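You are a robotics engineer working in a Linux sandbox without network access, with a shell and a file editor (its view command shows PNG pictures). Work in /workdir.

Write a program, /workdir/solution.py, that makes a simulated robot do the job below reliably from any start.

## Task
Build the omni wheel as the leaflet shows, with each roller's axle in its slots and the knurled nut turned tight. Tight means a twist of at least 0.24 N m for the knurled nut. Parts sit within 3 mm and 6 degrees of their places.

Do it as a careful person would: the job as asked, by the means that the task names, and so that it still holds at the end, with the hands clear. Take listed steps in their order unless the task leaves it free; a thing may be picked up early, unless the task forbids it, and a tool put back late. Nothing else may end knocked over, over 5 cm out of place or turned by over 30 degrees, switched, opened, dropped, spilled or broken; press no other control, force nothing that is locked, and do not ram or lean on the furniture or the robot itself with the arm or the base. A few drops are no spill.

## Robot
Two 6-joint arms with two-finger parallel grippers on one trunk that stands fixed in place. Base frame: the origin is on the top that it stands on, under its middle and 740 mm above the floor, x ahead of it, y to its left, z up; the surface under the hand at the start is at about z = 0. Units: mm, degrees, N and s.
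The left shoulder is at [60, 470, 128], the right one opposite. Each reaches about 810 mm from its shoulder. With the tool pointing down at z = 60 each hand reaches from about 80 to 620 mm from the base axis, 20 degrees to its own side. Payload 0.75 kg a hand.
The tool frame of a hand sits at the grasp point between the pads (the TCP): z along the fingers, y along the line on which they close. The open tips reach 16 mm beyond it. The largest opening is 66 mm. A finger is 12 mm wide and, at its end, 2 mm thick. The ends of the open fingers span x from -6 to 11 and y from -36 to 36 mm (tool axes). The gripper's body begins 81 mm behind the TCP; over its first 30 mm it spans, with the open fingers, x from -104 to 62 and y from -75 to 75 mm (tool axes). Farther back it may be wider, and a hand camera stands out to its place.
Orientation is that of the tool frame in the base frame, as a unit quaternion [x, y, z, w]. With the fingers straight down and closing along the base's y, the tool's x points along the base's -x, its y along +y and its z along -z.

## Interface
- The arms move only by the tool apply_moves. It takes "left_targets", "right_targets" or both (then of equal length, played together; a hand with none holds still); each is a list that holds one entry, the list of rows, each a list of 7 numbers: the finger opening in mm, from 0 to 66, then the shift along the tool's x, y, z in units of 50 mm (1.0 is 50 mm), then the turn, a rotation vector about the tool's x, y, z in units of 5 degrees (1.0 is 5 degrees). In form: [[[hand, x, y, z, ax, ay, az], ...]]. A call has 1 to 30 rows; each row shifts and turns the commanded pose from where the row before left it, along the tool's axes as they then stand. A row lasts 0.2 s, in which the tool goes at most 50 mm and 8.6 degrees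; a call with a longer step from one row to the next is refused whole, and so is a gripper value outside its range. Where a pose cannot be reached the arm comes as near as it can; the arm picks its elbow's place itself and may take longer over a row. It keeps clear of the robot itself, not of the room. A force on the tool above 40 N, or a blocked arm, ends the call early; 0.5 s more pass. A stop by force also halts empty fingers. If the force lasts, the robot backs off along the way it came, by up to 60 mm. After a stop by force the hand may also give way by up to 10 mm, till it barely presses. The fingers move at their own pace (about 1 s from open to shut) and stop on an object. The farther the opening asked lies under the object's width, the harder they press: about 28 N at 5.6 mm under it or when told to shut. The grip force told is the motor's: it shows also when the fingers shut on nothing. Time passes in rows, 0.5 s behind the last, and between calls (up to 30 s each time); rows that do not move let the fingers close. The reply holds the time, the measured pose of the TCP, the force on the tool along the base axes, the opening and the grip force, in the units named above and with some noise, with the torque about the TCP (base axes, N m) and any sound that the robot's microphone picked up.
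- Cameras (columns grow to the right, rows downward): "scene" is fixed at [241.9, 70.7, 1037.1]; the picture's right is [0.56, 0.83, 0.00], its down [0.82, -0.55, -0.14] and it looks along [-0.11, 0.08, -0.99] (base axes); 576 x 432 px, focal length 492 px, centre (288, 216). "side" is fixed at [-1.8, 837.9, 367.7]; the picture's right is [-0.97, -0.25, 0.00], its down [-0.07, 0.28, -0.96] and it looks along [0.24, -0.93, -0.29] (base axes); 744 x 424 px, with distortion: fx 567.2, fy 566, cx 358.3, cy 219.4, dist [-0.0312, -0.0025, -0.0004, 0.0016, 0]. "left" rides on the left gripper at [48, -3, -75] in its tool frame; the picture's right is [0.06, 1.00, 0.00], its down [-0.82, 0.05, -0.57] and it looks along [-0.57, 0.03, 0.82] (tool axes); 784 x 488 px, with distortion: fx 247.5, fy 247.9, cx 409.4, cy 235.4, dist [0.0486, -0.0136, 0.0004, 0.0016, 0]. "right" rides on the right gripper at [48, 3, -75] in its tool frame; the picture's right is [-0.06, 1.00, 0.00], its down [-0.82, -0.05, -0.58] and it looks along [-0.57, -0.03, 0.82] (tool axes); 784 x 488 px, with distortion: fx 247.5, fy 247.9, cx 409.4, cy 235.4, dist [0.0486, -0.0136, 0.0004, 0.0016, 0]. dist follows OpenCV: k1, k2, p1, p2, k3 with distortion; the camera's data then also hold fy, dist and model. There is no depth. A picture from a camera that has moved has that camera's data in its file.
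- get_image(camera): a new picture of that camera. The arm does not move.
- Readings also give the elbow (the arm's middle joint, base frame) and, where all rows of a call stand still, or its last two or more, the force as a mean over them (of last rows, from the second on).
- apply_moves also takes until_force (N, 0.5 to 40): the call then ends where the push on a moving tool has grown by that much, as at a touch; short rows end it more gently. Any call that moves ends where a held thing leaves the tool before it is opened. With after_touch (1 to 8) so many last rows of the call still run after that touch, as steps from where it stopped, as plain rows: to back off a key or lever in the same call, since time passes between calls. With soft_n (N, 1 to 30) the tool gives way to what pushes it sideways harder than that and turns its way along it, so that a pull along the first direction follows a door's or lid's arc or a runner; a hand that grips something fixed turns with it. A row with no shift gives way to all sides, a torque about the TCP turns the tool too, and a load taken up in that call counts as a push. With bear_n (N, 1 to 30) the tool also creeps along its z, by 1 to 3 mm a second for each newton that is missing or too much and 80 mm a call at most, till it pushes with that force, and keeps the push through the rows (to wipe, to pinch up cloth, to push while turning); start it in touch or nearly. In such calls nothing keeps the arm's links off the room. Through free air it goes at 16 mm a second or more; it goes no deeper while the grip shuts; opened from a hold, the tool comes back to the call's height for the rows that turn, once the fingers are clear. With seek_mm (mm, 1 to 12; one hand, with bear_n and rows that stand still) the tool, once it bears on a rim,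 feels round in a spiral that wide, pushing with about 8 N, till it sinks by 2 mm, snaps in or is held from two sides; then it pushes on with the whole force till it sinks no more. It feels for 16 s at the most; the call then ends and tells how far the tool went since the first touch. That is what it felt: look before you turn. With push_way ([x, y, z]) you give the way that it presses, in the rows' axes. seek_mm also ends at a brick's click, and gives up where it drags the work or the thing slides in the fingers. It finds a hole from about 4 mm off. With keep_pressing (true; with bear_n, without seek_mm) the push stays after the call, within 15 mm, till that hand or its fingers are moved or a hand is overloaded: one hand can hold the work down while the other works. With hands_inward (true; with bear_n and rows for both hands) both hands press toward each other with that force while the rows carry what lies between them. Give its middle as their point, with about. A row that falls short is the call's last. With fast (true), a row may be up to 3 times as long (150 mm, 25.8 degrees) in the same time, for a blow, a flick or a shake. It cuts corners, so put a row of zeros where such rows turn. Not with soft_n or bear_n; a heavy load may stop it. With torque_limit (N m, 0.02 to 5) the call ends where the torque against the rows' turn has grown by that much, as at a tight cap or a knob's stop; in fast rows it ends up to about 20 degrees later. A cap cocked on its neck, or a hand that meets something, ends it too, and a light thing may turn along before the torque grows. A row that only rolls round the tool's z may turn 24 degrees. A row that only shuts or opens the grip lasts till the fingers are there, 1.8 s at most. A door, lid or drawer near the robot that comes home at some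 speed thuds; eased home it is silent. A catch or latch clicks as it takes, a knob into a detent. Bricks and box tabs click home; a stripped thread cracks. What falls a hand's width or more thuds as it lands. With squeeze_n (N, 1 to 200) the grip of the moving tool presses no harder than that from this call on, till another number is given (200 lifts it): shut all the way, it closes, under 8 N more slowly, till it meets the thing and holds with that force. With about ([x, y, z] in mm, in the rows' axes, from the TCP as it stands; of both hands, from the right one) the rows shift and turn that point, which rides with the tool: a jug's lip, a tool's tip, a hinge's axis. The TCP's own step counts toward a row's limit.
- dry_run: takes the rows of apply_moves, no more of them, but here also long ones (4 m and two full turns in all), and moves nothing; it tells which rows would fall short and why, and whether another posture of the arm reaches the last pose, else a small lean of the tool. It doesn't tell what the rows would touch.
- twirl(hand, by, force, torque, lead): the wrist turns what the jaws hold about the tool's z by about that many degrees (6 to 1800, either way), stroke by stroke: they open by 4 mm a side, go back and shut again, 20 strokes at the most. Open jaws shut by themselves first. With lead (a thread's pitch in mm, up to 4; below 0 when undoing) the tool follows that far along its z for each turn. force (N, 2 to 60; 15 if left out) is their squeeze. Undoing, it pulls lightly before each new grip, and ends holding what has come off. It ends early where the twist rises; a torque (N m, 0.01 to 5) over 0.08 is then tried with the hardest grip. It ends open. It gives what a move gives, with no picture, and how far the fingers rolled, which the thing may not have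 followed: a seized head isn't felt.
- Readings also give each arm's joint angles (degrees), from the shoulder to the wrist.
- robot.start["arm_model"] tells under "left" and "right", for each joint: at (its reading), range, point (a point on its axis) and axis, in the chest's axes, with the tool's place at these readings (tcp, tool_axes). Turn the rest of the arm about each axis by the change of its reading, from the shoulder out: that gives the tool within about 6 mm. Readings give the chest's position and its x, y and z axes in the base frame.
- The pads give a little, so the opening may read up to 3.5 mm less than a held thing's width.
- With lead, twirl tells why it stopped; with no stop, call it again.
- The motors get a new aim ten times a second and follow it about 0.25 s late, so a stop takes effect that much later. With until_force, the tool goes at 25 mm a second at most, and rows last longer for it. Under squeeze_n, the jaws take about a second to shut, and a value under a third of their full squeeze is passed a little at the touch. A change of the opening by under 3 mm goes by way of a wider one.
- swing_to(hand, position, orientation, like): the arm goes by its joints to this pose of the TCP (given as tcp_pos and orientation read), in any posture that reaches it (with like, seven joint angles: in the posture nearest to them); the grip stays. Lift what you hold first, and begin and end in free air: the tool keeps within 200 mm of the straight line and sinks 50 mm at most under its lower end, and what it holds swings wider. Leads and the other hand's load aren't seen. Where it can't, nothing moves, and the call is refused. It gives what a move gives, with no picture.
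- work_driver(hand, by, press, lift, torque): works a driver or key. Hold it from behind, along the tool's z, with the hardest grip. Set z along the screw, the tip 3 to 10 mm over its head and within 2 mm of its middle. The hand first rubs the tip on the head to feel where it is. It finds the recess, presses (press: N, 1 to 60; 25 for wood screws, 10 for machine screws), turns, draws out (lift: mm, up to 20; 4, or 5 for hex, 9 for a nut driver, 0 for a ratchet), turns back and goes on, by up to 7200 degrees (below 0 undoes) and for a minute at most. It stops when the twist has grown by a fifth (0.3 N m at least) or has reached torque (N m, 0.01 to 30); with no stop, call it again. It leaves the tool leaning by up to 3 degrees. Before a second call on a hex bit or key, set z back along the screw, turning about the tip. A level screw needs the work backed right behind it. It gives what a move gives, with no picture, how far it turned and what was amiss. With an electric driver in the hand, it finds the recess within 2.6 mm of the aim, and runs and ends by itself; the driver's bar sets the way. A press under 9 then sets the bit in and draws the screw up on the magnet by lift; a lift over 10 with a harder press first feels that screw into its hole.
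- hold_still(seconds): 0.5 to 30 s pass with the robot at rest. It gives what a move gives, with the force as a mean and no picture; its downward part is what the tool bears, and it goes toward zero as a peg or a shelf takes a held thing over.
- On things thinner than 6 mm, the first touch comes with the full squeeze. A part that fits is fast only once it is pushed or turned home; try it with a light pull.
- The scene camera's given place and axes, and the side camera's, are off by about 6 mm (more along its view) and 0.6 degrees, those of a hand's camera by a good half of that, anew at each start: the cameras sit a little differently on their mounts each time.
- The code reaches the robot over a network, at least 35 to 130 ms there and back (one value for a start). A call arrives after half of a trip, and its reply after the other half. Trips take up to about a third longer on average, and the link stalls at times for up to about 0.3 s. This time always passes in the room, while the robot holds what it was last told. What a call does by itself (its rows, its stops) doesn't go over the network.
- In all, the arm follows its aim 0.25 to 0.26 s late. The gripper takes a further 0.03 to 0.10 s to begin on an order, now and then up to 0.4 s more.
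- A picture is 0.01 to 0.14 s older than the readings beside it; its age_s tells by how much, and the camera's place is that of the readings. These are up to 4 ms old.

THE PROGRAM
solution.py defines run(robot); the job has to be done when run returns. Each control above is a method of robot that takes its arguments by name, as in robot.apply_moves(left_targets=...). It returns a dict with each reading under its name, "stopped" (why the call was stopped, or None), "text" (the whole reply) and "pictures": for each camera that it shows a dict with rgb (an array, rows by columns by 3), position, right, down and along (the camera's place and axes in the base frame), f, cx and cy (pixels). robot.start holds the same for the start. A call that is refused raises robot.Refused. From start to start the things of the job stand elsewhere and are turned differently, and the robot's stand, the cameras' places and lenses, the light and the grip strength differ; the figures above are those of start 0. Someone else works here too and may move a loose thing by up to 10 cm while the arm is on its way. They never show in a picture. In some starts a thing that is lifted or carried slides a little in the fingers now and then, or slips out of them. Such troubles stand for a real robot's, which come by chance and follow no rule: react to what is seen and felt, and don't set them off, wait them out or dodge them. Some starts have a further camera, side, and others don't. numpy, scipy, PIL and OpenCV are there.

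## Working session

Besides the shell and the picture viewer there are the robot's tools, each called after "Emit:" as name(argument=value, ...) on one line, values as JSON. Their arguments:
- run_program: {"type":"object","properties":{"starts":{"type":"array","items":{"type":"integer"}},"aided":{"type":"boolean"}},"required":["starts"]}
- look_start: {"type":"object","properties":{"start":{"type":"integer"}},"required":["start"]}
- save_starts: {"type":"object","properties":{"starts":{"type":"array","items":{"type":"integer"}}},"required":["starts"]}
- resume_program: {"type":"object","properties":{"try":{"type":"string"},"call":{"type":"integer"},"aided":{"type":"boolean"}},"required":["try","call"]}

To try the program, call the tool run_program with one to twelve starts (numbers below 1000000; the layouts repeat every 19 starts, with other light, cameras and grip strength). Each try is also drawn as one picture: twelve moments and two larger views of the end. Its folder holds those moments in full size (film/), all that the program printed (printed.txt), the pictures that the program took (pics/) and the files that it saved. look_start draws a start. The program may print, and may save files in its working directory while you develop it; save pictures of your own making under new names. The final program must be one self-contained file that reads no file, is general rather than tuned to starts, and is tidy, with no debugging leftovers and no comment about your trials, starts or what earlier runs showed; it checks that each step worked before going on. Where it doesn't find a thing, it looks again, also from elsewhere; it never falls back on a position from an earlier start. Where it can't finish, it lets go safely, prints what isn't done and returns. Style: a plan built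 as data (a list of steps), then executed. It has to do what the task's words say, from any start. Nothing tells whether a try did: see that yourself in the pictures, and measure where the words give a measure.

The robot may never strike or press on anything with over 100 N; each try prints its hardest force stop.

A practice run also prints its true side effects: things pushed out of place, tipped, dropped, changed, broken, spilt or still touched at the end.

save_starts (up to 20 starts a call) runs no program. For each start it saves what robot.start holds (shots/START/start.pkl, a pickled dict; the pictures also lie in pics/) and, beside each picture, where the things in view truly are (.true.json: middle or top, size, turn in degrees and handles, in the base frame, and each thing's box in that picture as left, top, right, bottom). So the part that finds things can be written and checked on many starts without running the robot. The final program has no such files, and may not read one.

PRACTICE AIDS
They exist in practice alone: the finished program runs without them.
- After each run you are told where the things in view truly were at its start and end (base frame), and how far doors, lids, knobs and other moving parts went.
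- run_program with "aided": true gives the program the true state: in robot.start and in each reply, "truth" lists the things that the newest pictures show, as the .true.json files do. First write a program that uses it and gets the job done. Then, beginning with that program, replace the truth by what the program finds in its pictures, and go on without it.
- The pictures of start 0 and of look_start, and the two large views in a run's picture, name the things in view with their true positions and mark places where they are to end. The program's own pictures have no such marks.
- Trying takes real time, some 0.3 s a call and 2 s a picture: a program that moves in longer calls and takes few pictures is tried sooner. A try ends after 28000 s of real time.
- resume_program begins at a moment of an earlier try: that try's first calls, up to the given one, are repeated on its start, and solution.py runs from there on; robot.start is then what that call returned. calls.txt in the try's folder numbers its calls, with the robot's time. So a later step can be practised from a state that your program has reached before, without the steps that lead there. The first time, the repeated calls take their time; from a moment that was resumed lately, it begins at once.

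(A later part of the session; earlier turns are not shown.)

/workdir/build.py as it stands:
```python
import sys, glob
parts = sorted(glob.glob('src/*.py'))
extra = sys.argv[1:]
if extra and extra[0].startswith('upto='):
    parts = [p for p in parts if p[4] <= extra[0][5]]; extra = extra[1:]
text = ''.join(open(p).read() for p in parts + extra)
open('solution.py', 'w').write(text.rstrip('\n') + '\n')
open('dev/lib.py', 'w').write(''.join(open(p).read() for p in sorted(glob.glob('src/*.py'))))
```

Emit:
run_program(starts=[4,0], aided=true)

```text
start 4: the program ran to its end; ended at 996 s after 567 calls; force stops 0; side effects: none; picture: runs/024_start4/film.png
truly, at the start (base frame, mm): lower hub middle [323.0, 7.0, 23.0], turned 22.0 degrees; roller middle [93.0, 149.0, 12.0], turned 86.0 degrees; roller middle [336.0, 121.0, 12.0], turned -11.0 degrees; roller middle [191.0, 48.0, 12.0], turned 12.0 degrees; roller middle [345.0, 355.0, 12.0], turned 32.0 degrees; roller middle [203.0, 359.0, 12.0], turned -53.0 degrees; roller middle [424.0, 209.0, 12.0], turned -71.0 degrees; upper hub middle [310.0, -191.0, 10.0], turned -37.0 degrees; knurled nut middle [313.0, -312.0, 8.0], turned 82.0 degrees; roller holder middle [305.0, 230.0, 10.0], turned -90.0 degrees; leaflet middle [587.0, 16.0, 133.0], turned -85.0 degrees; parts bin middle [590.0, 500.0, 63.0], turned -90.0 degrees
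truly, at the end (base frame, mm): lower hub middle [308.0, 0.0, 23.0], turned -88.0 degrees; roller middle [311.0, -52.0, 13.0], turned 2.0 degrees; roller middle [354.0, -25.0, 13.0], turned -118.0 degrees; roller middle [264.0, -28.0, 13.0], turned -58.0 degrees; roller middle [353.0, 27.0, 13.0], turned 122.0 degrees; roller middle [307.0, 52.0, 13.0], turned 2.0 degrees; roller middle [262.0, 24.0, 13.0], turned 63.0 degrees; upper hub middle [309.0, 0.0, 26.0], turned -28.0 degrees; knurled nut middle [308.0, 0.0, 43.0], turned 170.0 degrees; roller holder middle [305.0, 230.0, 10.0], turned -90.0 degrees; parts bin middle [590.0, 500.0, 63.0], turned -90.0 degrees; tape measure middle [640.0, -440.0, 33.0], turned -65.0 degrees
Setback (lay roller 4 in its slots): the roller is not where it was
Setback (start the nut): the nut sits askew in the fingers
Setback (tighten the nut): stopped in row 6 (right hand): the held thing left the tool; the commanded pose is now the measured one
Setback (tighten the nut): stopped in row 6 (left hand): the held thing left the tool; the commanded pose is now the measured one
The wheel is built and its nut is tight.
t=996 calls=567 cpu=32

start 0: the program ran to its end; ended at 712 s after 430 calls; force stops 0; side effects: none; picture: runs/024_start0/film.png
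truly, at the start (base frame, mm): lower hub middle [173.0, -14.0, 23.0], turned 20.0 degrees; roller middle [246.0, 99.0, 12.0], turned 168.0 degrees; roller middle [333.0, 134.0, 12.0], turned -76.0 degrees; roller middle [58.0, 248.0, 12.0], turned -45.0 degrees; roller middle [200.0, 345.0, 12.0], turned 179.0 degrees; roller middle [18.0, 170.0, 12.0], turned 122.0 degrees; roller middle [381.0, 285.0, 12.0], turned -131.0 degrees; upper hub middle [257.0, -190.0, 10.0], turned -1.0 degrees; knurled nut middle [184.0, -312.0, 8.0], turned 109.0 degrees; leaflet middle [477.0, -19.0, 133.0], turned -95.0 degrees; roller holder middle [205.0, 230.0, 10.0], turned -90.0 degrees; parts bin middle [490.0, 500.0, 63.0], turned -90.0 degrees
truly, at the end (base frame, mm): lower hub middle [168.0, -29.0, 23.0], turned -34.0 degrees; roller middle [215.0, -6.0, 13.0], turned 116.0 degrees; roller middle [125.0, -1.0, 13.0], turned -124.0 degrees; roller middle [172.0, 23.0, 13.0], turned 176.0 degrees; roller middle [164.0, -81.0, 13.0], turned -4.0 degrees; roller middle [212.0, -58.0, 13.0], turned 56.0 degrees; roller middle [121.0, -53.0, 13.0], turned 116.0 degrees; upper hub middle [168.0, -29.0, 26.0], turned -154.0 degrees; knurled nut middle [168.0, -29.0, 43.0], turned 56.0 degrees; parts bin middle [490.0, 500.0, 63.0], turned -90.0 degrees; tape measure middle [540.0, -440.0, 33.0], turned -65.0 degrees; roller holder middle [205.0, 230.0, 10.0], turned -90.0 degrees
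Setback (lay roller 5 in its slots): the roller's axle is not in its slots
The wheel is built and its nut is tight.
t=712 calls=430 cpu=27
```

```bash
cd /workdir; head -215 runs/024_start4/trace.txt | cut -c1-200
```

```text
  0     0 survey
  0     0   search lower hub
  1     3         move left to (219.5 333.4 250.0 h179.9 t0.0) miss [ 0.8  1.6 -5.3] roll -40
  2     6         move left to (270.0 470.0 250.0 h180.0 t0.0) miss [2.6 0.3 1.9] roll 1
  3     9         move right to (187.2 -302.9 250.0 h-179.9 t0.0) miss [ 3.  -4.1 -5.1] roll 52
  4    12         move right to (270.0 -470.0 250.0 h180.0 t0.0) miss [ 1.4 -1.8 -1.8] roll -1
  5    12           fit blue fit((327.0 5.8 0.0 h21.3 t0.0),136,0.95)
  5    12           fit orange fit((316.7 -194.1 0.0 h23.2 t0.0),126,0.93)
  5    12         notice [holder@(308.2 230.8 0.0 h0.3 t0.0) upper hub@(316.7 -194.1 0.0 h23.2 t0.0) roller@(339.7 120.7 11.5 h-9.5 t0.0) roller@(347.0 356.6 11.5 h32.8 t0.0) roller@(428.3 210.0 11.5 
  5    12       overlook leaflet (498.0 8.0 0.0 h6.0 t0.0) bin [484. 434.]
  5    12 calibrate
  6    16     move left to (270.0 470.0 250.0 h180.0 t0.0) miss [1.5 0.4 1.8] roll 1
  7    16     calibrate_mount left True [ 44.1  -4.8 -73.5 -28.1 -26.2  83.5]
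  8    19     move right to (270.0 -470.0 250.0 h180.0 t0.0) miss [ 1.1 -1.4  0.3] roll -1
  9    19     calibrate_mount right True [ 50.3   0.9 -81.8 -27.1 -28.5  90.2]
 10    25     move left to (282.1 83.8 140.0 h29.9 t0.0) miss [ 0.7 -1.3  0.2] roll 90
 11    25     fit blue fit((330.0 9.8 -2.3 h18.5 t3.9),400,0.95)
 12    27     move left to (312.5 -2.4 140.0 h28.1 t0.0) miss [ 2.4 -0.7  1.8] roll 90
 13    27     fit blue fit((315.0 -1.3 -0.2 h19.1 t0.4),469,0.80)
 14    32     move left to (384.2 59.0 150.0 h118.4 t0.0) miss [-0.3  0.5 -1.4] roll 12
 15    32     fit blue fit((314.5 -1.6 0.1 h21.0 t0.4),339,0.92)
 16    34     move left to (226.0 -26.8 150.0 h118.4 t0.0) miss [-1.   1.6 -5. ] roll -8
 17    34     fit blue fit((314.6 -1.4 -0.7 h20.8 t0.3),335,0.85)
 18    39     move left to (315.7 -0.7 140.0 h-151.5 t0.0) miss [-0.5 -2.2 -0. ] roll -88
 19    39     fit blue fit((315.6 -0.4 0.4 h20.9 t0.8),491,0.84)
 20    43     move left to (306.3 16.8 80.0 h118.5 t0.0) miss [-1.5  1.9 -1. ] roll 2
 21    43     fit blue fit((316.0 -0.8 -0.5 h20.9 t0.4),507,0.92)
 22    49     move left to (270.0 470.0 250.0 h180.0 t0.0) miss [ 3.5 -1.2 -3. ] roll 2
 23    53     move right to (272.8 -79.9 140.0 h151.4 t0.0) miss [ 0.8 -2.2 -2.4] roll 90
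 24    53     fit blue fit((321.5 -0.4 -1.5 h13.9 t4.4),359,0.91)
 25    56     move right to (323.1 3.1 140.0 h150.9 t0.0) miss [-0.5 -0.9 -0.4] roll 96
 26    56     fit blue fit((323.2 3.7 1.0 h21.9 t1.1),437,0.80)
 27    60     move right to (237.2 31.1 150.0 h-119.2 t0.0) miss [-1.   0.8 -1.1] roll 16
 28    60     fit blue fit((326.8 5.6 0.5 h22.1 t0.6),307,0.89)
 29    63     move right to (393.4 -56.5 150.0 h-119.1 t0.0) miss [ 0.9 -0.7 -1.9] roll -4
 30    63     fit blue fit((325.1 5.5 0.2 h21.9 t0.4),332,0.88)
 31    67     move right to (315.4 -12.6 140.0 h-29.2 t0.0) miss [ 0.4 -0.  -2.2] roll -84
 32    67     fit blue fit((324.5 5.6 0.3 h22.1 t0.5),403,0.74)
 33    72     move right to (325.3 5.0 80.0 h-119.2 t0.0) miss [-1.4  0.7 -1.9] roll 6
 34    72     fit blue fit((325.6 5.3 -0.2 h22.1 t0.5),504,0.86)
 34    72   search lower hub
 35    77         move right to (270.0 -470.0 250.0 h180.0 t0.0) miss [ 5.3 -1.1 -2.6] roll 5
 36    77           fit blue fit((325.7 5.3 0.0 h21.4 t0.0),137,0.94)
 36    77           fit orange fit((315.2 -194.6 0.0 h23.2 t0.0),125,0.92)
 36    77         notice [holder@(306.7 230.2 0.0 h0.4 t0.0) upper hub@(315.2 -194.6 0.0 h23.2 t0.0) roller@(338.2 120.1 11.5 h-9.5 t0.0) roller@(345.7 355.8 11.5 h34.0 t0.0) roller@(203.0 358.5 11.5 
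 36    77       overlook leaflet (498.0 8.0 0.0 h6.0 t0.0) bin [482. 434.]
 36    77   = [-1.2 -0.1 -0.2  3.6 -0.   1.7] [ 1.4  0.4 -0.5 -4.3 -0.6 -5.8] scene [-1.4 -0.6  0. ]
 36    77 inspect
 37    85     move left to (333.1 -7.7 105.0 h119.8 t0.0) miss [1.1 1.  0.6] roll 2
 38    85     fit blue fit((325.8 5.0 0.2 h22.0 t0.5),346,0.84)
 38    85     seat False [0. 0. 0. 0. 0. 0.] 0 0.00
 38    85     seat False [0. 0. 0. 0. 0. 0.] 0 0.00
 38    85     seat False [-0.5  1.4 -0.2 -0.   2.1  1. ] 9 0.18
 38    85     seat False [0. 0. 0. 0. 0. 0.] 0 0.00
 38    85     seat False [0. 0. 0. 0. 0. 0.] 0 0.00
 38    85     seat False [0. 0. 0. 0. 0. 0.] 0 0.00
 38    85       fit blue fit((325.8 5.0 0.2 h22.0 t0.5),346,0.84)
 38    85     notice [lower hub@(325.8 5.0 0.0 h22.0 t0.0)]
 38    85   = set() False None
 38    85 add_roller
 38    85   take left roller@(338.2 120.1 11.5 h-9.5 t0.0)
 38    85     approach left roller@(338.2 120.1 11.5 h-9.5 t0.0)
 39    89         move left to (341.2 119.6 87.5 h170.5 t0.0) miss [-0.5 -0.2 -4. ] roll -40
 40    89           fit blue fit((325.4 5.4 -0.5 h22.2 t0.2),200,0.96)
 40    89         notice [holder@(307.0 228.9 0.0 h0.2 t0.0) roller@(337.9 119.4 11.5 h-11.1 t0.0) lower hub@(325.4 5.4 0.0 h22.2 t0.0)]
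 40    89       = [roller@(337.9 119.4 11.5 h-11.1 t0.0) hold(0.1,(340.9 118.8 19.5 h168.9 t0.0),37,23)]
 42    93       nudge z44.5 miss [ 0.6 -0.5  0.3] F[ 1.8 -1.7  4.3]
 43    94       nudge z32.5 miss [ 0.8 -0.2  0.6] F[ 1.2 -1.9  4.4]
 44    96       nudge z24.5 miss [ 0.8 -0.3  0.3] F[-0.8 -0.9  2.7]
 45    97       nudge z19.5 miss [-0.7 -0.2 -0.6] F[ 1.5 -1.6  3.8]
 46    98       set_grip 15.5 -> 20.8
 49   102       see_load (2.7 0.0 7.6 h-179.9 t0.7) pitch 0.7
 50   105     move left to (335.0 56.5 74.7 h172.3 t0.7) miss [-0.6  2.4  0.4] roll -47
 51   105     see_load (2.7 0.0 7.6 h-180.0 t0.8) pitch 0.8
 51   105     fit blue fit((325.7 5.2 0.0 h22.1 t0.4),446,0.96)
 53   107     see_load (2.8 -0.0 7.6 h-179.7 t0.2) pitch -0.1
 53   107     fit blue fit((325.3 5.4 0.4 h22.1 t0.3),489,0.99)
 54   108     nudge z40.6 miss [ 0.2 -0.2  0.9] F[-0.5 -0.6  2.4]
 55   110     nudge z34.6 miss [ 0.9 -0.4 -1.4] F[ 1.1 -3.1  3. ]
 56   110     nudge z34.6 miss [1.  0.1 1.2] F[-1.7  2.5  2.2]
 57   111     nudge z34.6 miss [0.6 0.3 2.7] F[-2.1  2.   1.6]
 58   112     nudge z28.6 miss [-1.4 -0.6 -2.7] F[ 0.9 -0.8  2.9]
 59   114     nudge z23.6 miss [-1.8  0.6 -0.3] F[ 0.8 -1.5  4. ]
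 60   115     nudge z20.1 miss [-1.1 -0.1  0.1] F[ 2.7 -3.   5.1]
 61   116     set_grip 33.0 -> 32.8
 64   120     fit blue fit((325.7 5.4 -0.2 h21.9 t0.4),479,0.94)
 64   120     seat True [-0.7 -0.1 -0.6 -0.  -1.6  0.2] 49 0.75
 64   120 add_roller
 64   120   take left roller@(93.1 146.8 11.5 h87.2 t0.0)
 64   120     approach left roller@(93.1 146.8 11.5 h87.2 t0.0)
 65   124         move left to (92.9 143.8 87.5 h87.2 t0.0) miss [-0.5  2.  -5.8] roll 10
 66   124         notice [roller@(95.1 147.1 11.5 h86.0 t0.0)]
 66   124       = [roller@(95.1 147.1 11.5 h86.0 t0.0) hold(0.0,(94.9 144.1 19.5 h86.0 t0.0),37,23)]
 68   128       nudge z44.5 miss [1.  0.9 0.2] F[ 0.2 -2.   4.4]
 69   129       nudge z44.5 miss [1.  0.8 1.1] F[-0.5 -3.2  3.7]
 70   130       nudge z44.5 miss [1.  0.6 1.3] F[1.2 1.4 1.4]
 71   132       nudge z32.5 miss [-1.9 -0.3 -2.3] F[ 0.6 -2.1  3.5]
 72   134       nudge z24.5 miss [ 0.3 -0.4  0.4] F[-0.3 -1.5  3.1]
 73   135       nudge z19.5 miss [-0.1 -0.5 -0.5] F[-0.5 -2.3  3.8]
 74   136       set_grip 15.5 -> 20.8
 77   141       see_load (2.1 0.0 8.5 h-0.3 t0.6) pitch -0.6
 78   146     move left to (374.6 22.9 75.5 h111.5 t0.6) miss [1.3 1.5 0.2] roll 16
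 79   146     see_load (2.1 0.0 8.5 h-0.3 t0.7) pitch -0.7
 79   146     fit blue fit((326.0 4.9 0.3 h21.9 t0.4),371,0.92)
 81   147     see_load (2.1 -0.0 8.4 h-0.3 t0.6) pitch -0.5
 81   147     fit blue fit((325.9 4.9 -0.1 h21.9 t0.3),393,0.97)
 82   149     nudge z41.4 miss [ 0.7 -1.   1.7] F[0.6 0.3 2.7]
 83   150     nudge z35.4 miss [ 0.1 -0.9  0.1] F[-0.6  1.7  3.1]
 84   151     nudge z35.4 miss [-0.4 -1.4  0.9] F[ 1.2 -2.2  2.3]
 85   152     nudge z35.4 miss [ 1.3 -1.   2.3] F[-7.3 10.1 -0.3]
 86   153     nudge z29.4 miss [-0.9  1.  -0.5] F[ 0.7 -1.5  2.5]
 87   154     nudge z24.4 miss [-1.   1.5 -3.9] F[ 1.5 -3.   3.2]
 88   156     nudge z20.9 miss [ 1.2  0.4 -0.3] F[-6.4  9.4  2.3]
 89   157     set_grip 33.0 -> 32.8
 92   160     fit blue fit((326.1 5.4 -0.1 h22.2 t0.5),417,0.93)
 92   160     seat True [ 0.4 -0.  -0.4 -0.  -2.8 -0.1] 52 0.80
 92   160 add_roller
 92   160   take left roller@(345.7 355.8 11.5 h34.0 t0.0)
 92   160     approach left roller@(345.7 355.8 11.5 h34.0 t0.0)
 93   166         move left to (348.2 357.5 87.5 h-146.0 t0.0) miss [ 0.3 -0.4 -7. ] roll -53
 94   166         notice [roller@(346.2 353.2 11.5 h32.2 t0.0) roller@(426.0 208.3 11.5 h109.2 t0.0)]
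 94   166       = [roller@(346.2 353.2 11.5 h32.2 t0.0) hold(0.1,(348.8 354.8 19.5 h-147.8 t0.0),37,23)]
 96   170       nudge z44.5 miss [ 1.4 -0.1  0.6] F[1.4 0.2 4.2]
 97   171       nudge z44.5 miss [0.6 0.5 1.8] F[-2.  -0.3  1.7]
 98   172       nudge z32.5 miss [-0.4 -0.3 -1.1] F[ 1.6 -0.4  4.7]
 99   174       nudge z24.5 miss [-1.  -0.7 -0.4] F[ 2.4 -0.1  4.3]
100   175       nudge z19.5 miss [0.8 1.2 1. ] F[0.2 1.  2.8]
101   177       set_grip 15.5 -> 21.2
104   181       see_load (2.1 0.1 6.5 h-179.9 t0.6) pitch 0.6
105   187     move left to (283.7 35.8 73.5 h52.3 t0.6) miss [ 0.2 -1.  -1.4] roll 67
106   187     see_load (2.2 0.0 5.5 h-179.8 t1.6) pitch 1.6
106   187     fit blue fit((325.7 5.8 0.3 h22.2 t0.2),297,0.89)
108   189     see_load (2.2 0.0 5.5 h-180.0 t1.2) pitch 1.2
108   189     fit blue fit((325.8 5.7 0.3 h22.2 t0.2),262,0.88)
109   191     nudge z38.6 miss [ 0.3  0.4 -0.1] F[ 0.8 -3.4  3. ]
110   193     nudge z32.6 miss [ 0.6 -0.5  1.9] F[-2.7  5.6  1. ]
111   194     nudge z32.6 miss [ 1.4 -0.4  2.4] F[ 0.4 -1.4  1.6]
112   195     nudge z32.6 miss [ 1.1 -0.   2.5] F[-0.1  0.4  0. ]
113   196     nudge z26.6 miss [-0.   0.  -0.9] F[ 3.3 -6.1  2.4]
114   197     nudge z21.6 miss [-0.6  0.9 -4.1] F[ 2.4 -4.2  2.9]
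115   198     nudge z18.1 miss [-0.8  1.  -4. ] F[-2.7  5.6  6.1]
116   199     nudge z18.1 miss [-0.2 -0.1 -0.3] F[-2.3  4.4  7.1]
117   200     set_grip 33.0 -> 32.8
120   205     fit blue fit((326.1 5.7 -0.1 h22.3 t0.4),353,0.88)
120   205     seat True [ 0.4 -0.1 -0.5  0.   0.8 -0.1] 57 0.84
120   205 add_roller
120   205   take left roller@(203.0 358.5 11.5 h126.9 t0.0)
120   205     approach left roller@(203.0 358.5 11.5 h126.9 t0.0)
121   209         move left to (204.8 356.1 87.5 h126.9 t0.0) miss [-0.7 -0.6 -6.6] roll 16
122   209         notice [holder@(305.8 229.3 0.0 h0.2 t0.0) roller@(206.3 275.7 11.5 h1.8 t0.0)]
122   209       !! approach the roller is not where it was
122   209     !! take the roller is not where it was
122   209   !! add_roller the roller is not where it was
122   209 free_hands
122   209 survey
122   209   search lower hub
123   212         move left to (270.0 470.0 250.0 h180.0 t0.0) miss [2.  1.3 1.5] roll 2
124   212           fit blue fit((326.2 5.4 0.0 h22.2 t0.0),130,0.90)
124   212           fit orange fit((315.2 -194.6 0.0 h23.2 t0.0),128,0.94)
124   212         notice [holder@(306.7 230.2 0.0 h0.3 t0.0) upper hub@(315.2 -194.6 0.0 h23.2 t0.0) roller@(204.9 276.7 11.5 h3.5 t0.0) roller@(426.9 209.6 11.5 h110.2 t0.0) roller@(193.0 45.3 11.5 h
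124   212       overlook leaflet (498.0 8.0 0.0 h6.0 t0.0) bin [484. 434.]
124   212 inspect
125   220     move left to (333.6 -7.6 105.0 h119.8 t0.0) miss [ 1.1  1.3 -3.4] roll 2
126   220     fit blue fit((326.5 5.4 0.4 h22.2 t0.6),329,0.82)
126   220     seat True [ 0.6 -0.2 -0.3 -0.  -1.5  0.3] 48 0.80
126   220     seat True [-0.2 -0.1 -0.1 -0.  -0.2  0.2] 58 0.87
126   220     seat True [-0.  -0.3  0.2 -0.   0.3 -0.4] 33 0.73
126   220     seat False [0. 0. 0. 0. 0. 0.] 0 0.00
126   220     seat False [0. 0. 0. 0. 0. 0.] 0 0.00
126   220     seat False [-0.3  3.3  0.8 -0.   1.1 -2.6] 9 0.18
126   220       fit blue fit((326.5 5.4 0.4 h22.2 t0.6),329,0.82)
126   220     notice [lower hub@(326.5 5.4 0.0 h22.2 t0.0)]
126   220   = {0, 1, 2} False None
126   220 add_roller
126   220   take left roller@(204.9 276.7 11.5 h3.5 t0.0)
126   220     approach left roller@(204.9 276.7 11.5 h3.5 t0.0)
127   224         move left to (207.9 276.9 87.5 h-176.5 t0.0) miss [-1.3 -1.5 -7.9] roll -54
128   224         notice [holder@(308.7 228.8 0.0 h0.1 t0.0) roller@(206.5 275.9 11.5 h2.0 t0.0)]
128   224       = [roller@(206.5 275.9 11.5 h2.0 t0.0) hold(0.1,(209.5 276.0 19.5 h-178.0 t0.0),37,23)]
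130   228       nudge z44.5 miss [-0.1 -0.9  0.5] F[ 0.2 -2.3  4.1]
131   230       nudge z32.5 miss [-0.5  0.1 -0.5] F[ 1.  -2.2  3.7]
132   232       nudge z24.5 miss [-0.5  0.8  0.7] F[1.8 0.2 4.2]
133   233       nudge z19.5 miss [-0.2  0.  -0.8] F[ 1.3 -0.8  4.2]
134   235       set_grip 15.5 -> 20.8
137   239       see_load (1.9 0.1 8.6 h180.0 t2.4) pitch -2.4
138   243     move left to (279.2 -16.4 75.5 h112.1 t2.4) miss [0.5 0.3 0.3] roll 4
139   243     see_load (2.2 0.1 8.4 h-180.0 t2.3) pitch -2.3
139   243     fit blue fit((326.2 5.6 0.1 h22.2 t0.3),249,0.83)
141   244     see_load (2.2 0.1 8.4 h179.9 t2.6) pitch -2.6
141   244     fit blue fit((326.5 5.6 0.1 h22.3 t0.3),209,0.80)
142   246     nudge z41.3 miss [ 0.7 -0.4  0.1] F[ 1.1 -1.2  2.3]
143   247     nudge z35.3 miss [ 0.6 -1.   0.6] F[-1.7  4.7  1.7]
144   248     nudge z35.3 miss [ 0.6 -1.   0.8] F[-2.5  4.9  1.4]
145   249     nudge z35.3 miss [-0.7 -0.8  1.5] F[ 0.5 -4.5  2.6]
146   250     nudge z29.3 miss [-0.4 -0.1 -1.3] F[ 0.5 -4.7  3.6]
147   251     nudge z24.3 miss [ 1.2 -0.   1.8] F[-4.5 10.7 -0.5]
148   252     nudge z20.8 miss [-0.2  0.2 -1.3] F[0.5 1.  3.1]
149   253     set_grip 33.0 -> 32.8
152   257     fit blue fit((326.3 5.6 0.1 h21.8 t0.3),327,0.84)
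152   257     seat True [ 1.   0.3 -0.8 -0.   1.1  0.6] 57 0.86
152   257 add_roller
152   257   take right roller@(193.0 45.3 11.5 h13.1 t0.0)
152   257     approach right roller@(193.0 45.3 11.5 h13.1 t0.0)
153   262         move left to (270.0 470.0 250.0 h180.0 t0.0) miss [ 3.   0.4 -5.1] roll 2
154   268         move right to (195.9 46.0 87.5 h-166.9 t0.0) miss [-1.9 -0.3 -0.4] roll 68
155   268           fit blue fit((325.8 5.7 0.6 h21.0 t0.6),65,0.86)
155   268         notice [roller@(193.9 45.7 11.5 h11.9 t0.0) lower hub@(325.8 5.7 0.0 h21.0 t0.0)]
155   268       = [roller@(193.9 45.7 11.5 h11.9 t0.0) hold(0.2,(196.8 46.3 19.5 h-168.1 t0.0),37,23)]
157   271       nudge z44.5 miss [-1.6 -0.5  0.4] F[1.2 2.2 3.1]
158   272       nudge z44.5 miss [-0.5 -0.2  0.6] F[ 0.5 -0.9  2.3]
159   274       nudge z32.5 miss [ 0.1 -0.6 -0.4] F[0.4 2.5 2.7]
160   276       nudge z24.5 miss [-0.5 -0.  -0.5] F[0.7 0.4 2.7]
161   277       nudge z19.5 miss [ 0.3 -0.3 -0.5] F[1.8 1.6 3.5]
162   278       set_grip 15.5 -> 20.8
165   282       see_load (1.7 -0.0 9.9 h-179.7 t0.8) pitch 0.8
```

View /workdir/runs/024_start4/film.png

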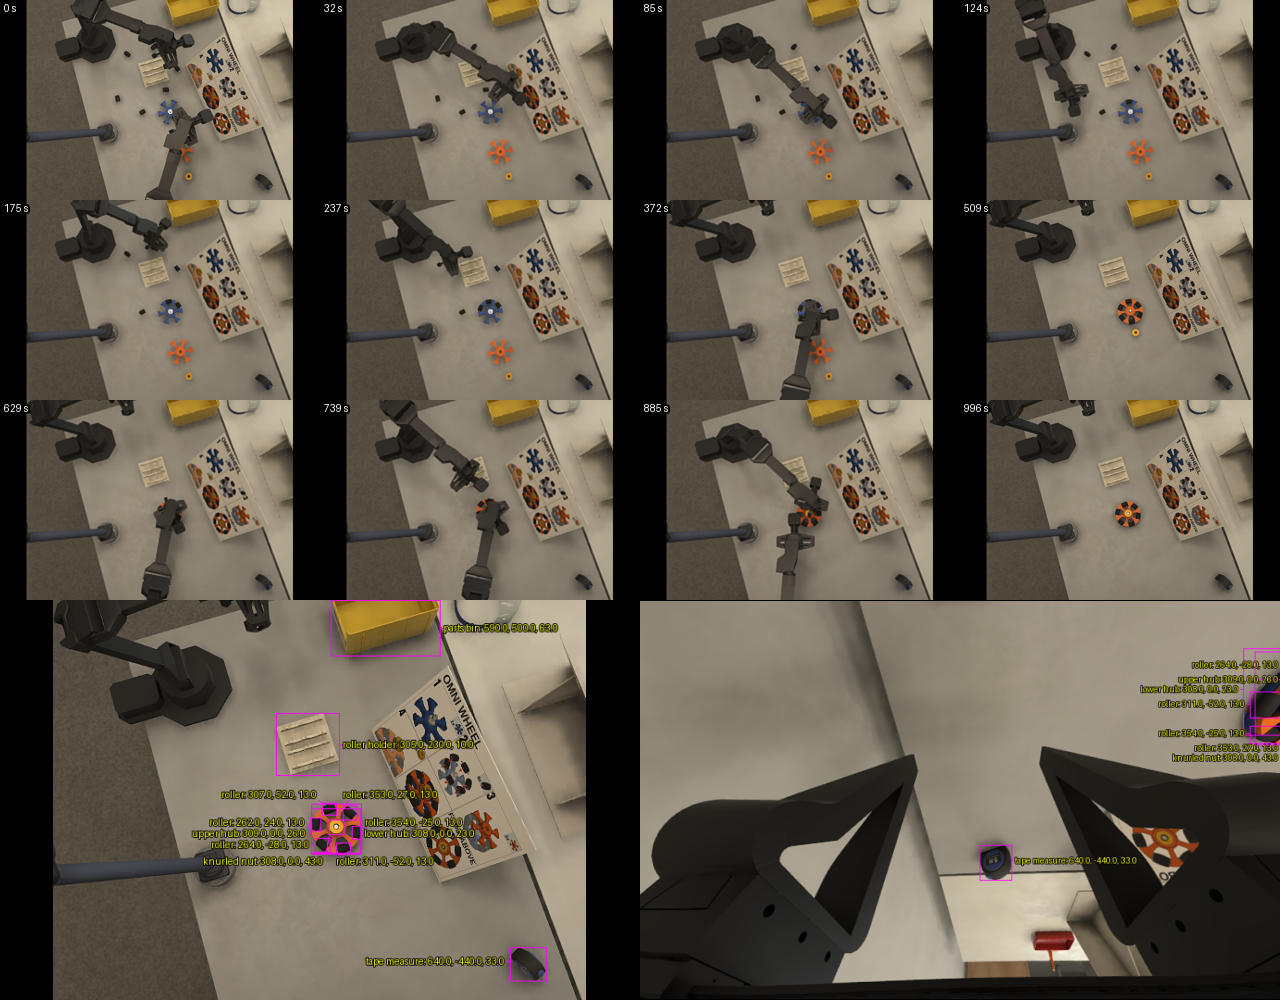

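```bash
cd /workdir && sed -n '216,$p' runs/024_start4/trace.txt | grep -v "seat \|fit blue" | cut -c1-170 | sed -n '20,215p'
```

```text
186   316       nudge z44.5 miss [-1.2 -0.9  1.2] F[-2.5  1.1  0.9]
187   317       nudge z44.5 miss [0.4 0.4 1.3] F[ 0.7 -2.3  1.1]
188   318       nudge z32.5 miss [ 1.4  1.5 -3.5] F[ 2.2 -2.3  3.6]
189   320       nudge z24.5 miss [1.9 0.5 1.1] F[0.4 1.  2.8]
190   321       nudge z19.5 miss [ 1.4 -0.8  1.4] F[-2.8  2.9  3. ]
191   322       nudge z19.5 miss [-0.9 -0.1  1.3] F[ 1.3 -0.3  2.3]
192   324       set_grip 15.5 -> 24.0
195   328       see_load (4.1 0.3 6.0 h-11.7 t4.2) pitch -4.2
195   328   lay_aside left [right]
195   328     put_down left (200.0 40.0 11.5 h105.8 t0.0)
196   331         move left to (199.8 36.3 85.8 h94.1 t4.2) miss [-0.9 -0.3 -2.9] roll 15
197   331         see_load (4.1 -0.0 6.3 h-14.8 t0.4) pitch -0.4
199   336         nudge z22.8 miss [-0.3  1.   1.1] F[-0.3 -0.8  2.8]
200   337         nudge z17.8 miss [-0.5  1.3 -0.5] F[ 1.2 -1.3  3.6]
201   338         set_grip 35.6 -> 35.6
203   342   take right roller@(200.0 40.0 11.5 h105.8 t0.0)
203   342     approach right roller@(200.0 40.0 11.5 h105.8 t0.0)
204   347         move left to (270.0 470.0 250.0 h180.0 t0.0) miss [ 3.  -0.9 -4.8] roll 2
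205   353         move right to (199.2 42.9 87.5 h-74.2 t0.0) miss [ 0.5 -1.4 -0.5] roll -25
206   353         notice [roller@(203.5 41.4 11.5 h106.2 t0.0) lower hub@(325.6 6.4 0.0 h21.6 t0.0)]
206   353       = [roller@(203.5 41.4 11.5 h106.2 t0.0) hold(0.1,(202.6 44.2 19.5 h-73.8 t0.0),37,23)]
208   356       nudge z44.5 miss [ 0.5 -1.8  1.4] F[1.  2.8 3.2]
209   357       nudge z44.5 miss [ 0.6 -0.2  2.6] F[-1.6 -4.6  0.8]
210   359       nudge z32.5 miss [-0.1 -0.5 -2.5] F[-0.5 -1.9  2.4]
211   360       nudge z24.5 miss [-0.6 -0.5 -0.4] F[0.9 2.  3. ]
212   362       nudge z19.5 miss [ 0.1  0.1 -1.2] F[0.  1.8 2.4]
213   363       set_grip 15.5 -> 20.8
216   367       see_load (1.2 -0.0 10.0 h-179.6 t3.8) pitch 3.8
217   372     move right to (318.6 -45.1 77.0 h172.0 t3.8) miss [-1.3  1.2 -4.2] roll 75
218   372     see_load (1.4 0.0 9.8 h-179.7 t3.9) pitch 3.9
220   374     see_load (1.4 0.0 9.8 h180.0 t3.0) pitch 3.0
221   376     nudge z42.8 miss [-0.9  0.   0.1] F[0.7 1.7 3.4]
222   377     nudge z36.8 miss [-0.4  0.2 -1.1] F[0.4 1.5 2.2]
223   378     nudge z30.8 miss [-0.2 -0.4  1.3] F[0.6 0.4 3.6]
224   380     nudge z25.8 miss [-0.7 -0.4  1.5] F[-0.4 -1.6  1.6]
225   381     nudge z22.3 miss [-1.  -0.4 -1.5] F[ 0.8 -0.4  2.8]
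226   381     nudge z22.3 miss [-0.6 -0.1 -0.4] F[0.8 0.5 3.7]
227   382     set_grip 33.0 -> 32.8
230   386 inspect
231   391     move right to (270.0 -470.0 250.0 h180.0 t0.0) miss [ 4.7 -1.4 -3.5] roll 5
232   396     move left to (333.5 -7.3 105.0 h119.8 t0.0) miss [ 1.  -0.7 -1.1] roll 1
233   396     notice [lower hub@(326.0 5.8 0.0 h21.8 t0.0)]
233   396   = {0, 1, 2, 3, 4, 5} False None
233   396 add_upper_hub
233   396   take right upper hub@(315.2 -194.6 0.0 h23.2 t0.0)
233   396     approach right upper hub@(315.2 -194.6 0.0 h23.2 t0.0)
234   402         move left to (270.0 470.0 250.0 h180.0 t0.0) miss [ 2.9 -0.4 -5.5] roll 2
235   406         move right to (316.7 -192.6 94.5 h-126.8 t0.0) miss [-1.1  0.4 -1.7] roll 0
236   406           fit orange fit((314.2 -193.0 1.0 h22.8 t0.4),402,0.86)
236   406         notice [upper hub@(314.3 -192.8 0.0 h22.8 t0.0)]
236   406       = [upper hub@(314.3 -192.8 0.0 h22.8 t0.0) hold(0.0,(315.9 -190.8 26.5 h-127.2 t0.0),60,44)]
238   410       nudge z51.5 miss [-0.6  0.3 -0.9] F[1.7 0.1 2.4]
239   412       nudge z39.5 miss [-0.5  0.9 -0.5] F[0.2 0.4 3.1]
240   413       nudge z31.5 miss [0.2 0.9 1.1] F[0.9 1.7 4.3]
241   414       nudge z26.5 miss [-0.5  0.4 -0.5] F[0.9 0.7 3.1]
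242   416       set_grip 36.5 -> 43.2
245   420       see_load (2.9 -0.0 25.9 h-149.5 t0.4) pitch 0.3
246   425     move right to (310.7 -88.0 97.1 h-7.6 t0.4) miss [ 0.2  0.8 -2.7] roll -110
247   425     see_load (2.9 -0.1 25.9 h-149.4 t0.5) pitch 0.3
248   428     move right to (323.0 7.1 96.9 h-7.7 t0.5) miss [ 0.8  0.4 -0.9] roll -105
249   428     see_load (3.0 -0.0 27.4 h-145.9 t0.5) pitch 0.4
251   431     nudge z80.4 miss [-0.5 -0.2  0.5] F[ 7.7 12.6  0.4]
252   432     nudge z80.4 miss [-1.   0.5 -2.6] F[-2.9 -3.8 -4.4]
253   433     nudge z80.4 miss [-0.9 -0.1 -4.1] F[-3.5 -5.8 -2.3]
254   434     nudge z80.4 miss [ 1.3 -1.  -4.4] F[2.3 3.8 1.2]
255   436     nudge z76.4 miss [ 1.5 -1.2 -6. ] F[1.4 2.6 3. ]
256   438     nudge z73.4 miss [ 0.9 -0.5 -0.3] F[-0.9 -2.9  1.6]
257   439     nudge z69.4 miss [ 0.7 -0.1  0.7] F[1.8 2.5 3.1]
258   440     nudge z64.4 miss [0.2 0.3 0.7] F[3.  3.2 2.2]
259   441     nudge z57.4 miss [-0.3 -0.4 -3.2] F[2.4 2.8 3.3]
260   443     nudge z51.4 miss [-0.5  0.   0.1] F[-1.1 -1.3  1.8]
261   444     nudge z46.4 miss [-0.5 -0.2 -2.3] F[2.  1.7 4.7]
262   445     turn 0 stop False roll -109 twist 0.03 F[-0.4  0.9  2.6] (322.5 7.0 46.8 h-4.4 t0.3)
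263   446     nudge z42.9 miss [-0.4 -0.8 -1.5] F[1.4 2.  4.2]
264   447     set_grip 57.2 -> 57.2
267   451     fit orange fit((325.2 8.3 16.7 h21.6 t0.7),223,0.80)
267   451 start_nut
267   451   take right nut@(318.1 -316.7 0.0 h-0.0 t0.0)
267   451     approach right nut@(318.1 -316.7 0.0 h-0.0 t0.0)
268   456         move right to (318.6 -316.4 87.0 h-150.0 t0.0) miss [-1.3 -0.4 -5.2] roll 6
269   456         notice [nut@(317.3 -314.5 0.0 h-0.0 t0.0)]
269   456       = [nut@(317.3 -314.5 0.0 h-0.0 t0.0) hold(0.0,(317.7 -314.2 19.0 h-150.0 t0.0),50,34)]
271   460       nudge z44.0 miss [0.5 0.7 0.4] F[ 0.7 -0.4  3. ]
272   462       nudge z32.0 miss [-0.3  0.6  0.3] F[ 0.3 -0.2  3.6]
273   464       nudge z24.0 miss [-0.1  0.6 -0.7] F[1.6 1.  4.1]
274   465       nudge z19.0 miss [-0.7  0.4  0.9] F[0.7 0.9 3.9]
275   466       set_grip 26.5 -> 32.4
278   470       see_load (0.2 0.0 17.4 h-149.8 t3.1) pitch -2.2
279   477     move right to (325.0 8.2 98.4 h31.0 t0.0) miss [ 0.4  1.1 -1.1] roll -144
280   477     see_load (0.2 0.1 17.3 h-149.8 t3.1) pitch -2.1
280   477     fit orange fit((324.8 7.6 16.7 h21.7 t0.6),175,0.79)
282   479     see_load (-0.2 -0.0 16.6 h-149.4 t11.6) pitch -9.5
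282   479     fit orange fit((325.0 7.5 16.4 h21.6 t0.6),214,0.85)
282   479   !! start_nut the nut sits askew in the fingers
282   479 free_hands
285   483     see_load (0.0 0.0 17.2 h-149.9 t5.9) pitch -4.7
285   483   lay_aside right [left right]
285   483     put_down right (320.0 -100.0 0.0 h-119.3 t0.0)
287   493         move right to (320.2 -101.8 85.2 h90.7 t5.9) miss [ 1.5  2.1 -5.3] roll 146
288   493         see_load (-0.2 -0.1 17.5 h-149.8 t5.7) pitch -5.3
290   498         nudge z22.4 miss [ 0.9  1.3 -1.3] F[1.2 1.6 3.3]
291   500         nudge z17.4 miss [ 0.4 -0.3 -0.6] F[2.7 1.  7. ]
292   500         set_grip 44.4 -> 44.4
294   505 survey
294   505   search lower hub
295   509         move right to (270.0 -470.0 250.0 h180.0 t0.0) miss [ 4.1 -2.2 -5.2] roll 5
296   509           fit orange fit((326.3 7.9 16.0 h21.8 t0.0),72,0.87)
296   509         notice [holder@(306.7 230.3 0.0 h0.3 t0.0) nut@(321.1 -99.9 0.0 h0.0 t0.0) lower hub@(326.3 7.9 0.0 h21.8 t0.0)]
296   509       overlook leaflet (498.0 8.0 0.0 h6.0 t0.0) bin [482. 432.]
296   509 inspect
297   516     move left to (333.8 -5.1 105.0 h120.0 t0.0) miss [-0.9  0.7  0.4] roll 2
298   516     fit orange fit((325.8 7.0 16.9 h21.4 t0.2),264,0.78)
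298   516     see_nut None true [([317.0, -97.0, 8.0], -39.0, 0)]
298   516   = {0, 1, 2, 3, 4, 5} True None
298   516 start_nut
298   516   take right nut@(321.1 -99.9 0.0 h0.0 t0.0)
298   516     approach right nut@(321.1 -99.9 0.0 h0.0 t0.0)
299   521         move left to (270.0 470.0 250.0 h180.0 t0.0) miss [ 2.3 -0.2 -4.9] roll 2
300   526         move right to (321.3 -99.4 87.0 h-120.0 t0.0) miss [ 0.4 -2.2 -2.4] roll 1
301   526         notice [nut@(320.1 -98.5 0.0 h0.0 t0.0)]
301   526       = [nut@(320.1 -98.5 0.0 h0.0 t0.0) hold(0.0,(320.3 -98.1 19.0 h-120.0 t0.0),50,34)]
303   530       nudge z44.0 miss [1.  0.9 2.8] F[-3.2 -3.3 -0.2]
304   530       nudge z44.0 miss [1.3 0.6 3.8] F[ 0.  -2.5 -0.3]
305   532       nudge z44.0 miss [1.8 0.7 3.4] F[-2.  -2.1 -1.1]
306   533       nudge z32.0 miss [-4.2  0.3 -8.6] F[1.7 1.9 3.3]
307   536       nudge z24.0 miss [-0.9  0.4 -1.1] F[0.3 0.9 3.9]
308   537       nudge z19.0 miss [ 0.1  0.5 -0.2] F[1.1 1.6 2.2]
309   539       set_grip 26.5 -> 32.4
312   543       see_load (-0.9 0.2 17.0 h-119.8 t0.8) pitch 0.7
313   549     move right to (326.5 7.7 98.0 h30.9 t0.0) miss [ 1.7  0.4 -2.2] roll -144
314   549     see_load (-1.2 0.1 17.2 h-119.8 t2.9) pitch -1.0
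314   549     fit orange fit((324.9 7.5 16.5 h21.8 t0.6),173,0.80)
316   551     see_load (-1.3 -0.1 17.2 h-119.7 t3.4) pitch -2.7
316   551     fit orange fit((325.0 7.3 16.5 h21.6 t0.5),191,0.81)
317   553     nudge z70.2 miss [ 0.4 -0.7 -1.5] F[ 4.5  6.3 -1.2]
318   554     nudge z70.2 miss [-0.5 -0.4 -0. ] F[ 7.  12.7  0.1]
319   555     nudge z66.2 miss [ 0.  -0.4 -2.2] F[ 6.6 11.   0.4]
320   557     nudge z61.2 miss [-0.9 -0.1 -3. ] F[-3.4 -6.1 -3.8]
320   557   stroke right
321   558       press right 13 F[-0.2 -0.6 11. ]
322   561       turn 294 stop False roll 149 twist 0.01 F[-0.8 -0.6  9.5] (324.5 6.9 60.3 h98.0 t0.2)
323   562       press right -13 F[-1.9 -2.  -5.2]
324   563       set_grip 44.0 -> 44.0
325   563       fit orange fit((324.3 6.4 16.3 h21.1 t0.4),234,0.90)
325   563       see_nut 44.4 true [([322.0, 9.0, 52.0], 176.0, 0)]
325   563 run_nut_down
325   563   grip_nut right -150.00 26.00
326   567       turn -300 stop False roll -150 twist -0.01 F[ 0.3 -0.5 -2. ] (324.8 7.8 62.2 h36.5 t0.1)
327   568       nudge z63.4 miss [ 0.5 -0.4  0.6] F[ 2.   4.2 -1.1]
328   570       set_grip 26.0 -> 32.8
328   570   stroke right
329   571       press right 13 F[2.6 4.3 9.8]
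330   574       turn 295 stop False roll 149 twist 0.05 F[ 3.1  5.3 11.5] (323.1 5.3 59.7 h97.7 t0.5)
331   576       press right -13 F[-4.3 -7.4 -0.2]
332   577       set_grip 44.0 -> 43.6
333   577       fit orange fit((322.8 4.3 16.6 h20.4 t0.3),229,0.87)
333   577       see_nut 43.1 true [([320.0, 7.0, 50.0], -119.0, 0)]
333   577   grip_nut right -150.00 26.00
334   580       turn -300 stop False roll -150 twist 0.00 F[ 1.9  3.  -1.2] (324.0 6.1 62.5 h36.4 t0.2)
335   581       nudge z62.1 miss [0.8 0.  4.4] F[ 7.9 13.   0.2]
336   583       nudge z62.1 miss [ 0.7 -0.3  0.7] F[ 7.9 12.8 -0.9]
337   584       set_grip 26.0 -> 32.8
337   584   stroke right
338   585       press right 13 F[ 4.   6.4 10.7]
339   588       turn 294 stop False roll 149 twist 0.04 F[ 0.4 -0.1  6.7] (321.6 3.5 60.2 h97.7 t0.3)
340   590       press right -13 F[1.5 2.9 0. ]
341   591       set_grip 44.0 -> 43.6
342   591       fit orange fit((320.9 2.2 16.5 h18.7 t0.3),224,0.89)
342   591       see_nut 41.5 true [([319.0, 5.0, 49.0], -53.0, 0)]
342   591   grip_nut right -150.00 26.00
343   594       turn -300 stop False roll -149 twist 0.00 F[ 4.9  7.1 -0.8] (321.9 4.1 63.5 h36.0 t0.2)
344   595       nudge z60.5 miss [0.6 0.5 0.6] F[ 7.7 12.  -0.2]
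345   597       set_grip 26.0 -> 32.8
345   597   stroke right
346   598       press right 13 F[ 5.5  8.3 14.5]
347   602       turn 295 stop False roll 150 twist 0.06 F[ 0.2 -1.8  6.8] (320.5 0.7 58.1 h97.4 t0.4)
348   603       press right -13 F[-1.2 -2.8 -0.5]
349   604       set_grip 44.0 -> 43.6
350   604       fit orange fit((320.5 0.6 16.6 h18.5 t0.4),234,0.89)
350   604       see_nut 40.4 true [([318.0, 3.0, 47.0], 12.0, 0)]
350   604   grip_nut right -150.00 26.00
351   607       turn -300 stop False roll -149 twist -0.04 F[ 5.6  7.9 -0.2] (321.7 2.2 61.6 h36.1 t0.2)
352   608       nudge z59.4 miss [ 0.2 -1.   1.2] F[ 2.8  6.4 -2.4]
353   609       set_grip 26.0 -> 32.0
353   609   stroke right
354   610       press right 13 F[ 4.2  6.9 12.1]
355   614       turn 295 stop False roll 149 twist 0.02 F[-2.  -1.9  7. ] (319.3 -0.0 56.5 h97.8 t0.3)
356   615       press right -13 F[ 0.1 -0.9 -1.2]
357   616       set_grip 44.0 -> 44.0
358   616       fit orange fit((318.7 -0.4 16.5 h16.9 t0.4),238,0.94)
358   616       see_nut 38.8 true [([316.0, 2.0, 46.0], 78.0, 0)]
358   616   grip_nut right -150.00 26.00
359   620       turn -300 stop False roll -149 twist -0.03 F[ 0.5  1.7 -2.2] (320.0 0.3 59.1 h36.3 t0.1)
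360   621       nudge z58.5 miss [ 1.6 -0.2  0.1] F[ 6.8 11.9  0. ]
361   622       nudge z58.5 miss [0.6 0.5 1.6] F[ 7.9 13.5  0.3]
362   623       set_grip 26.0 -> 32.0
```

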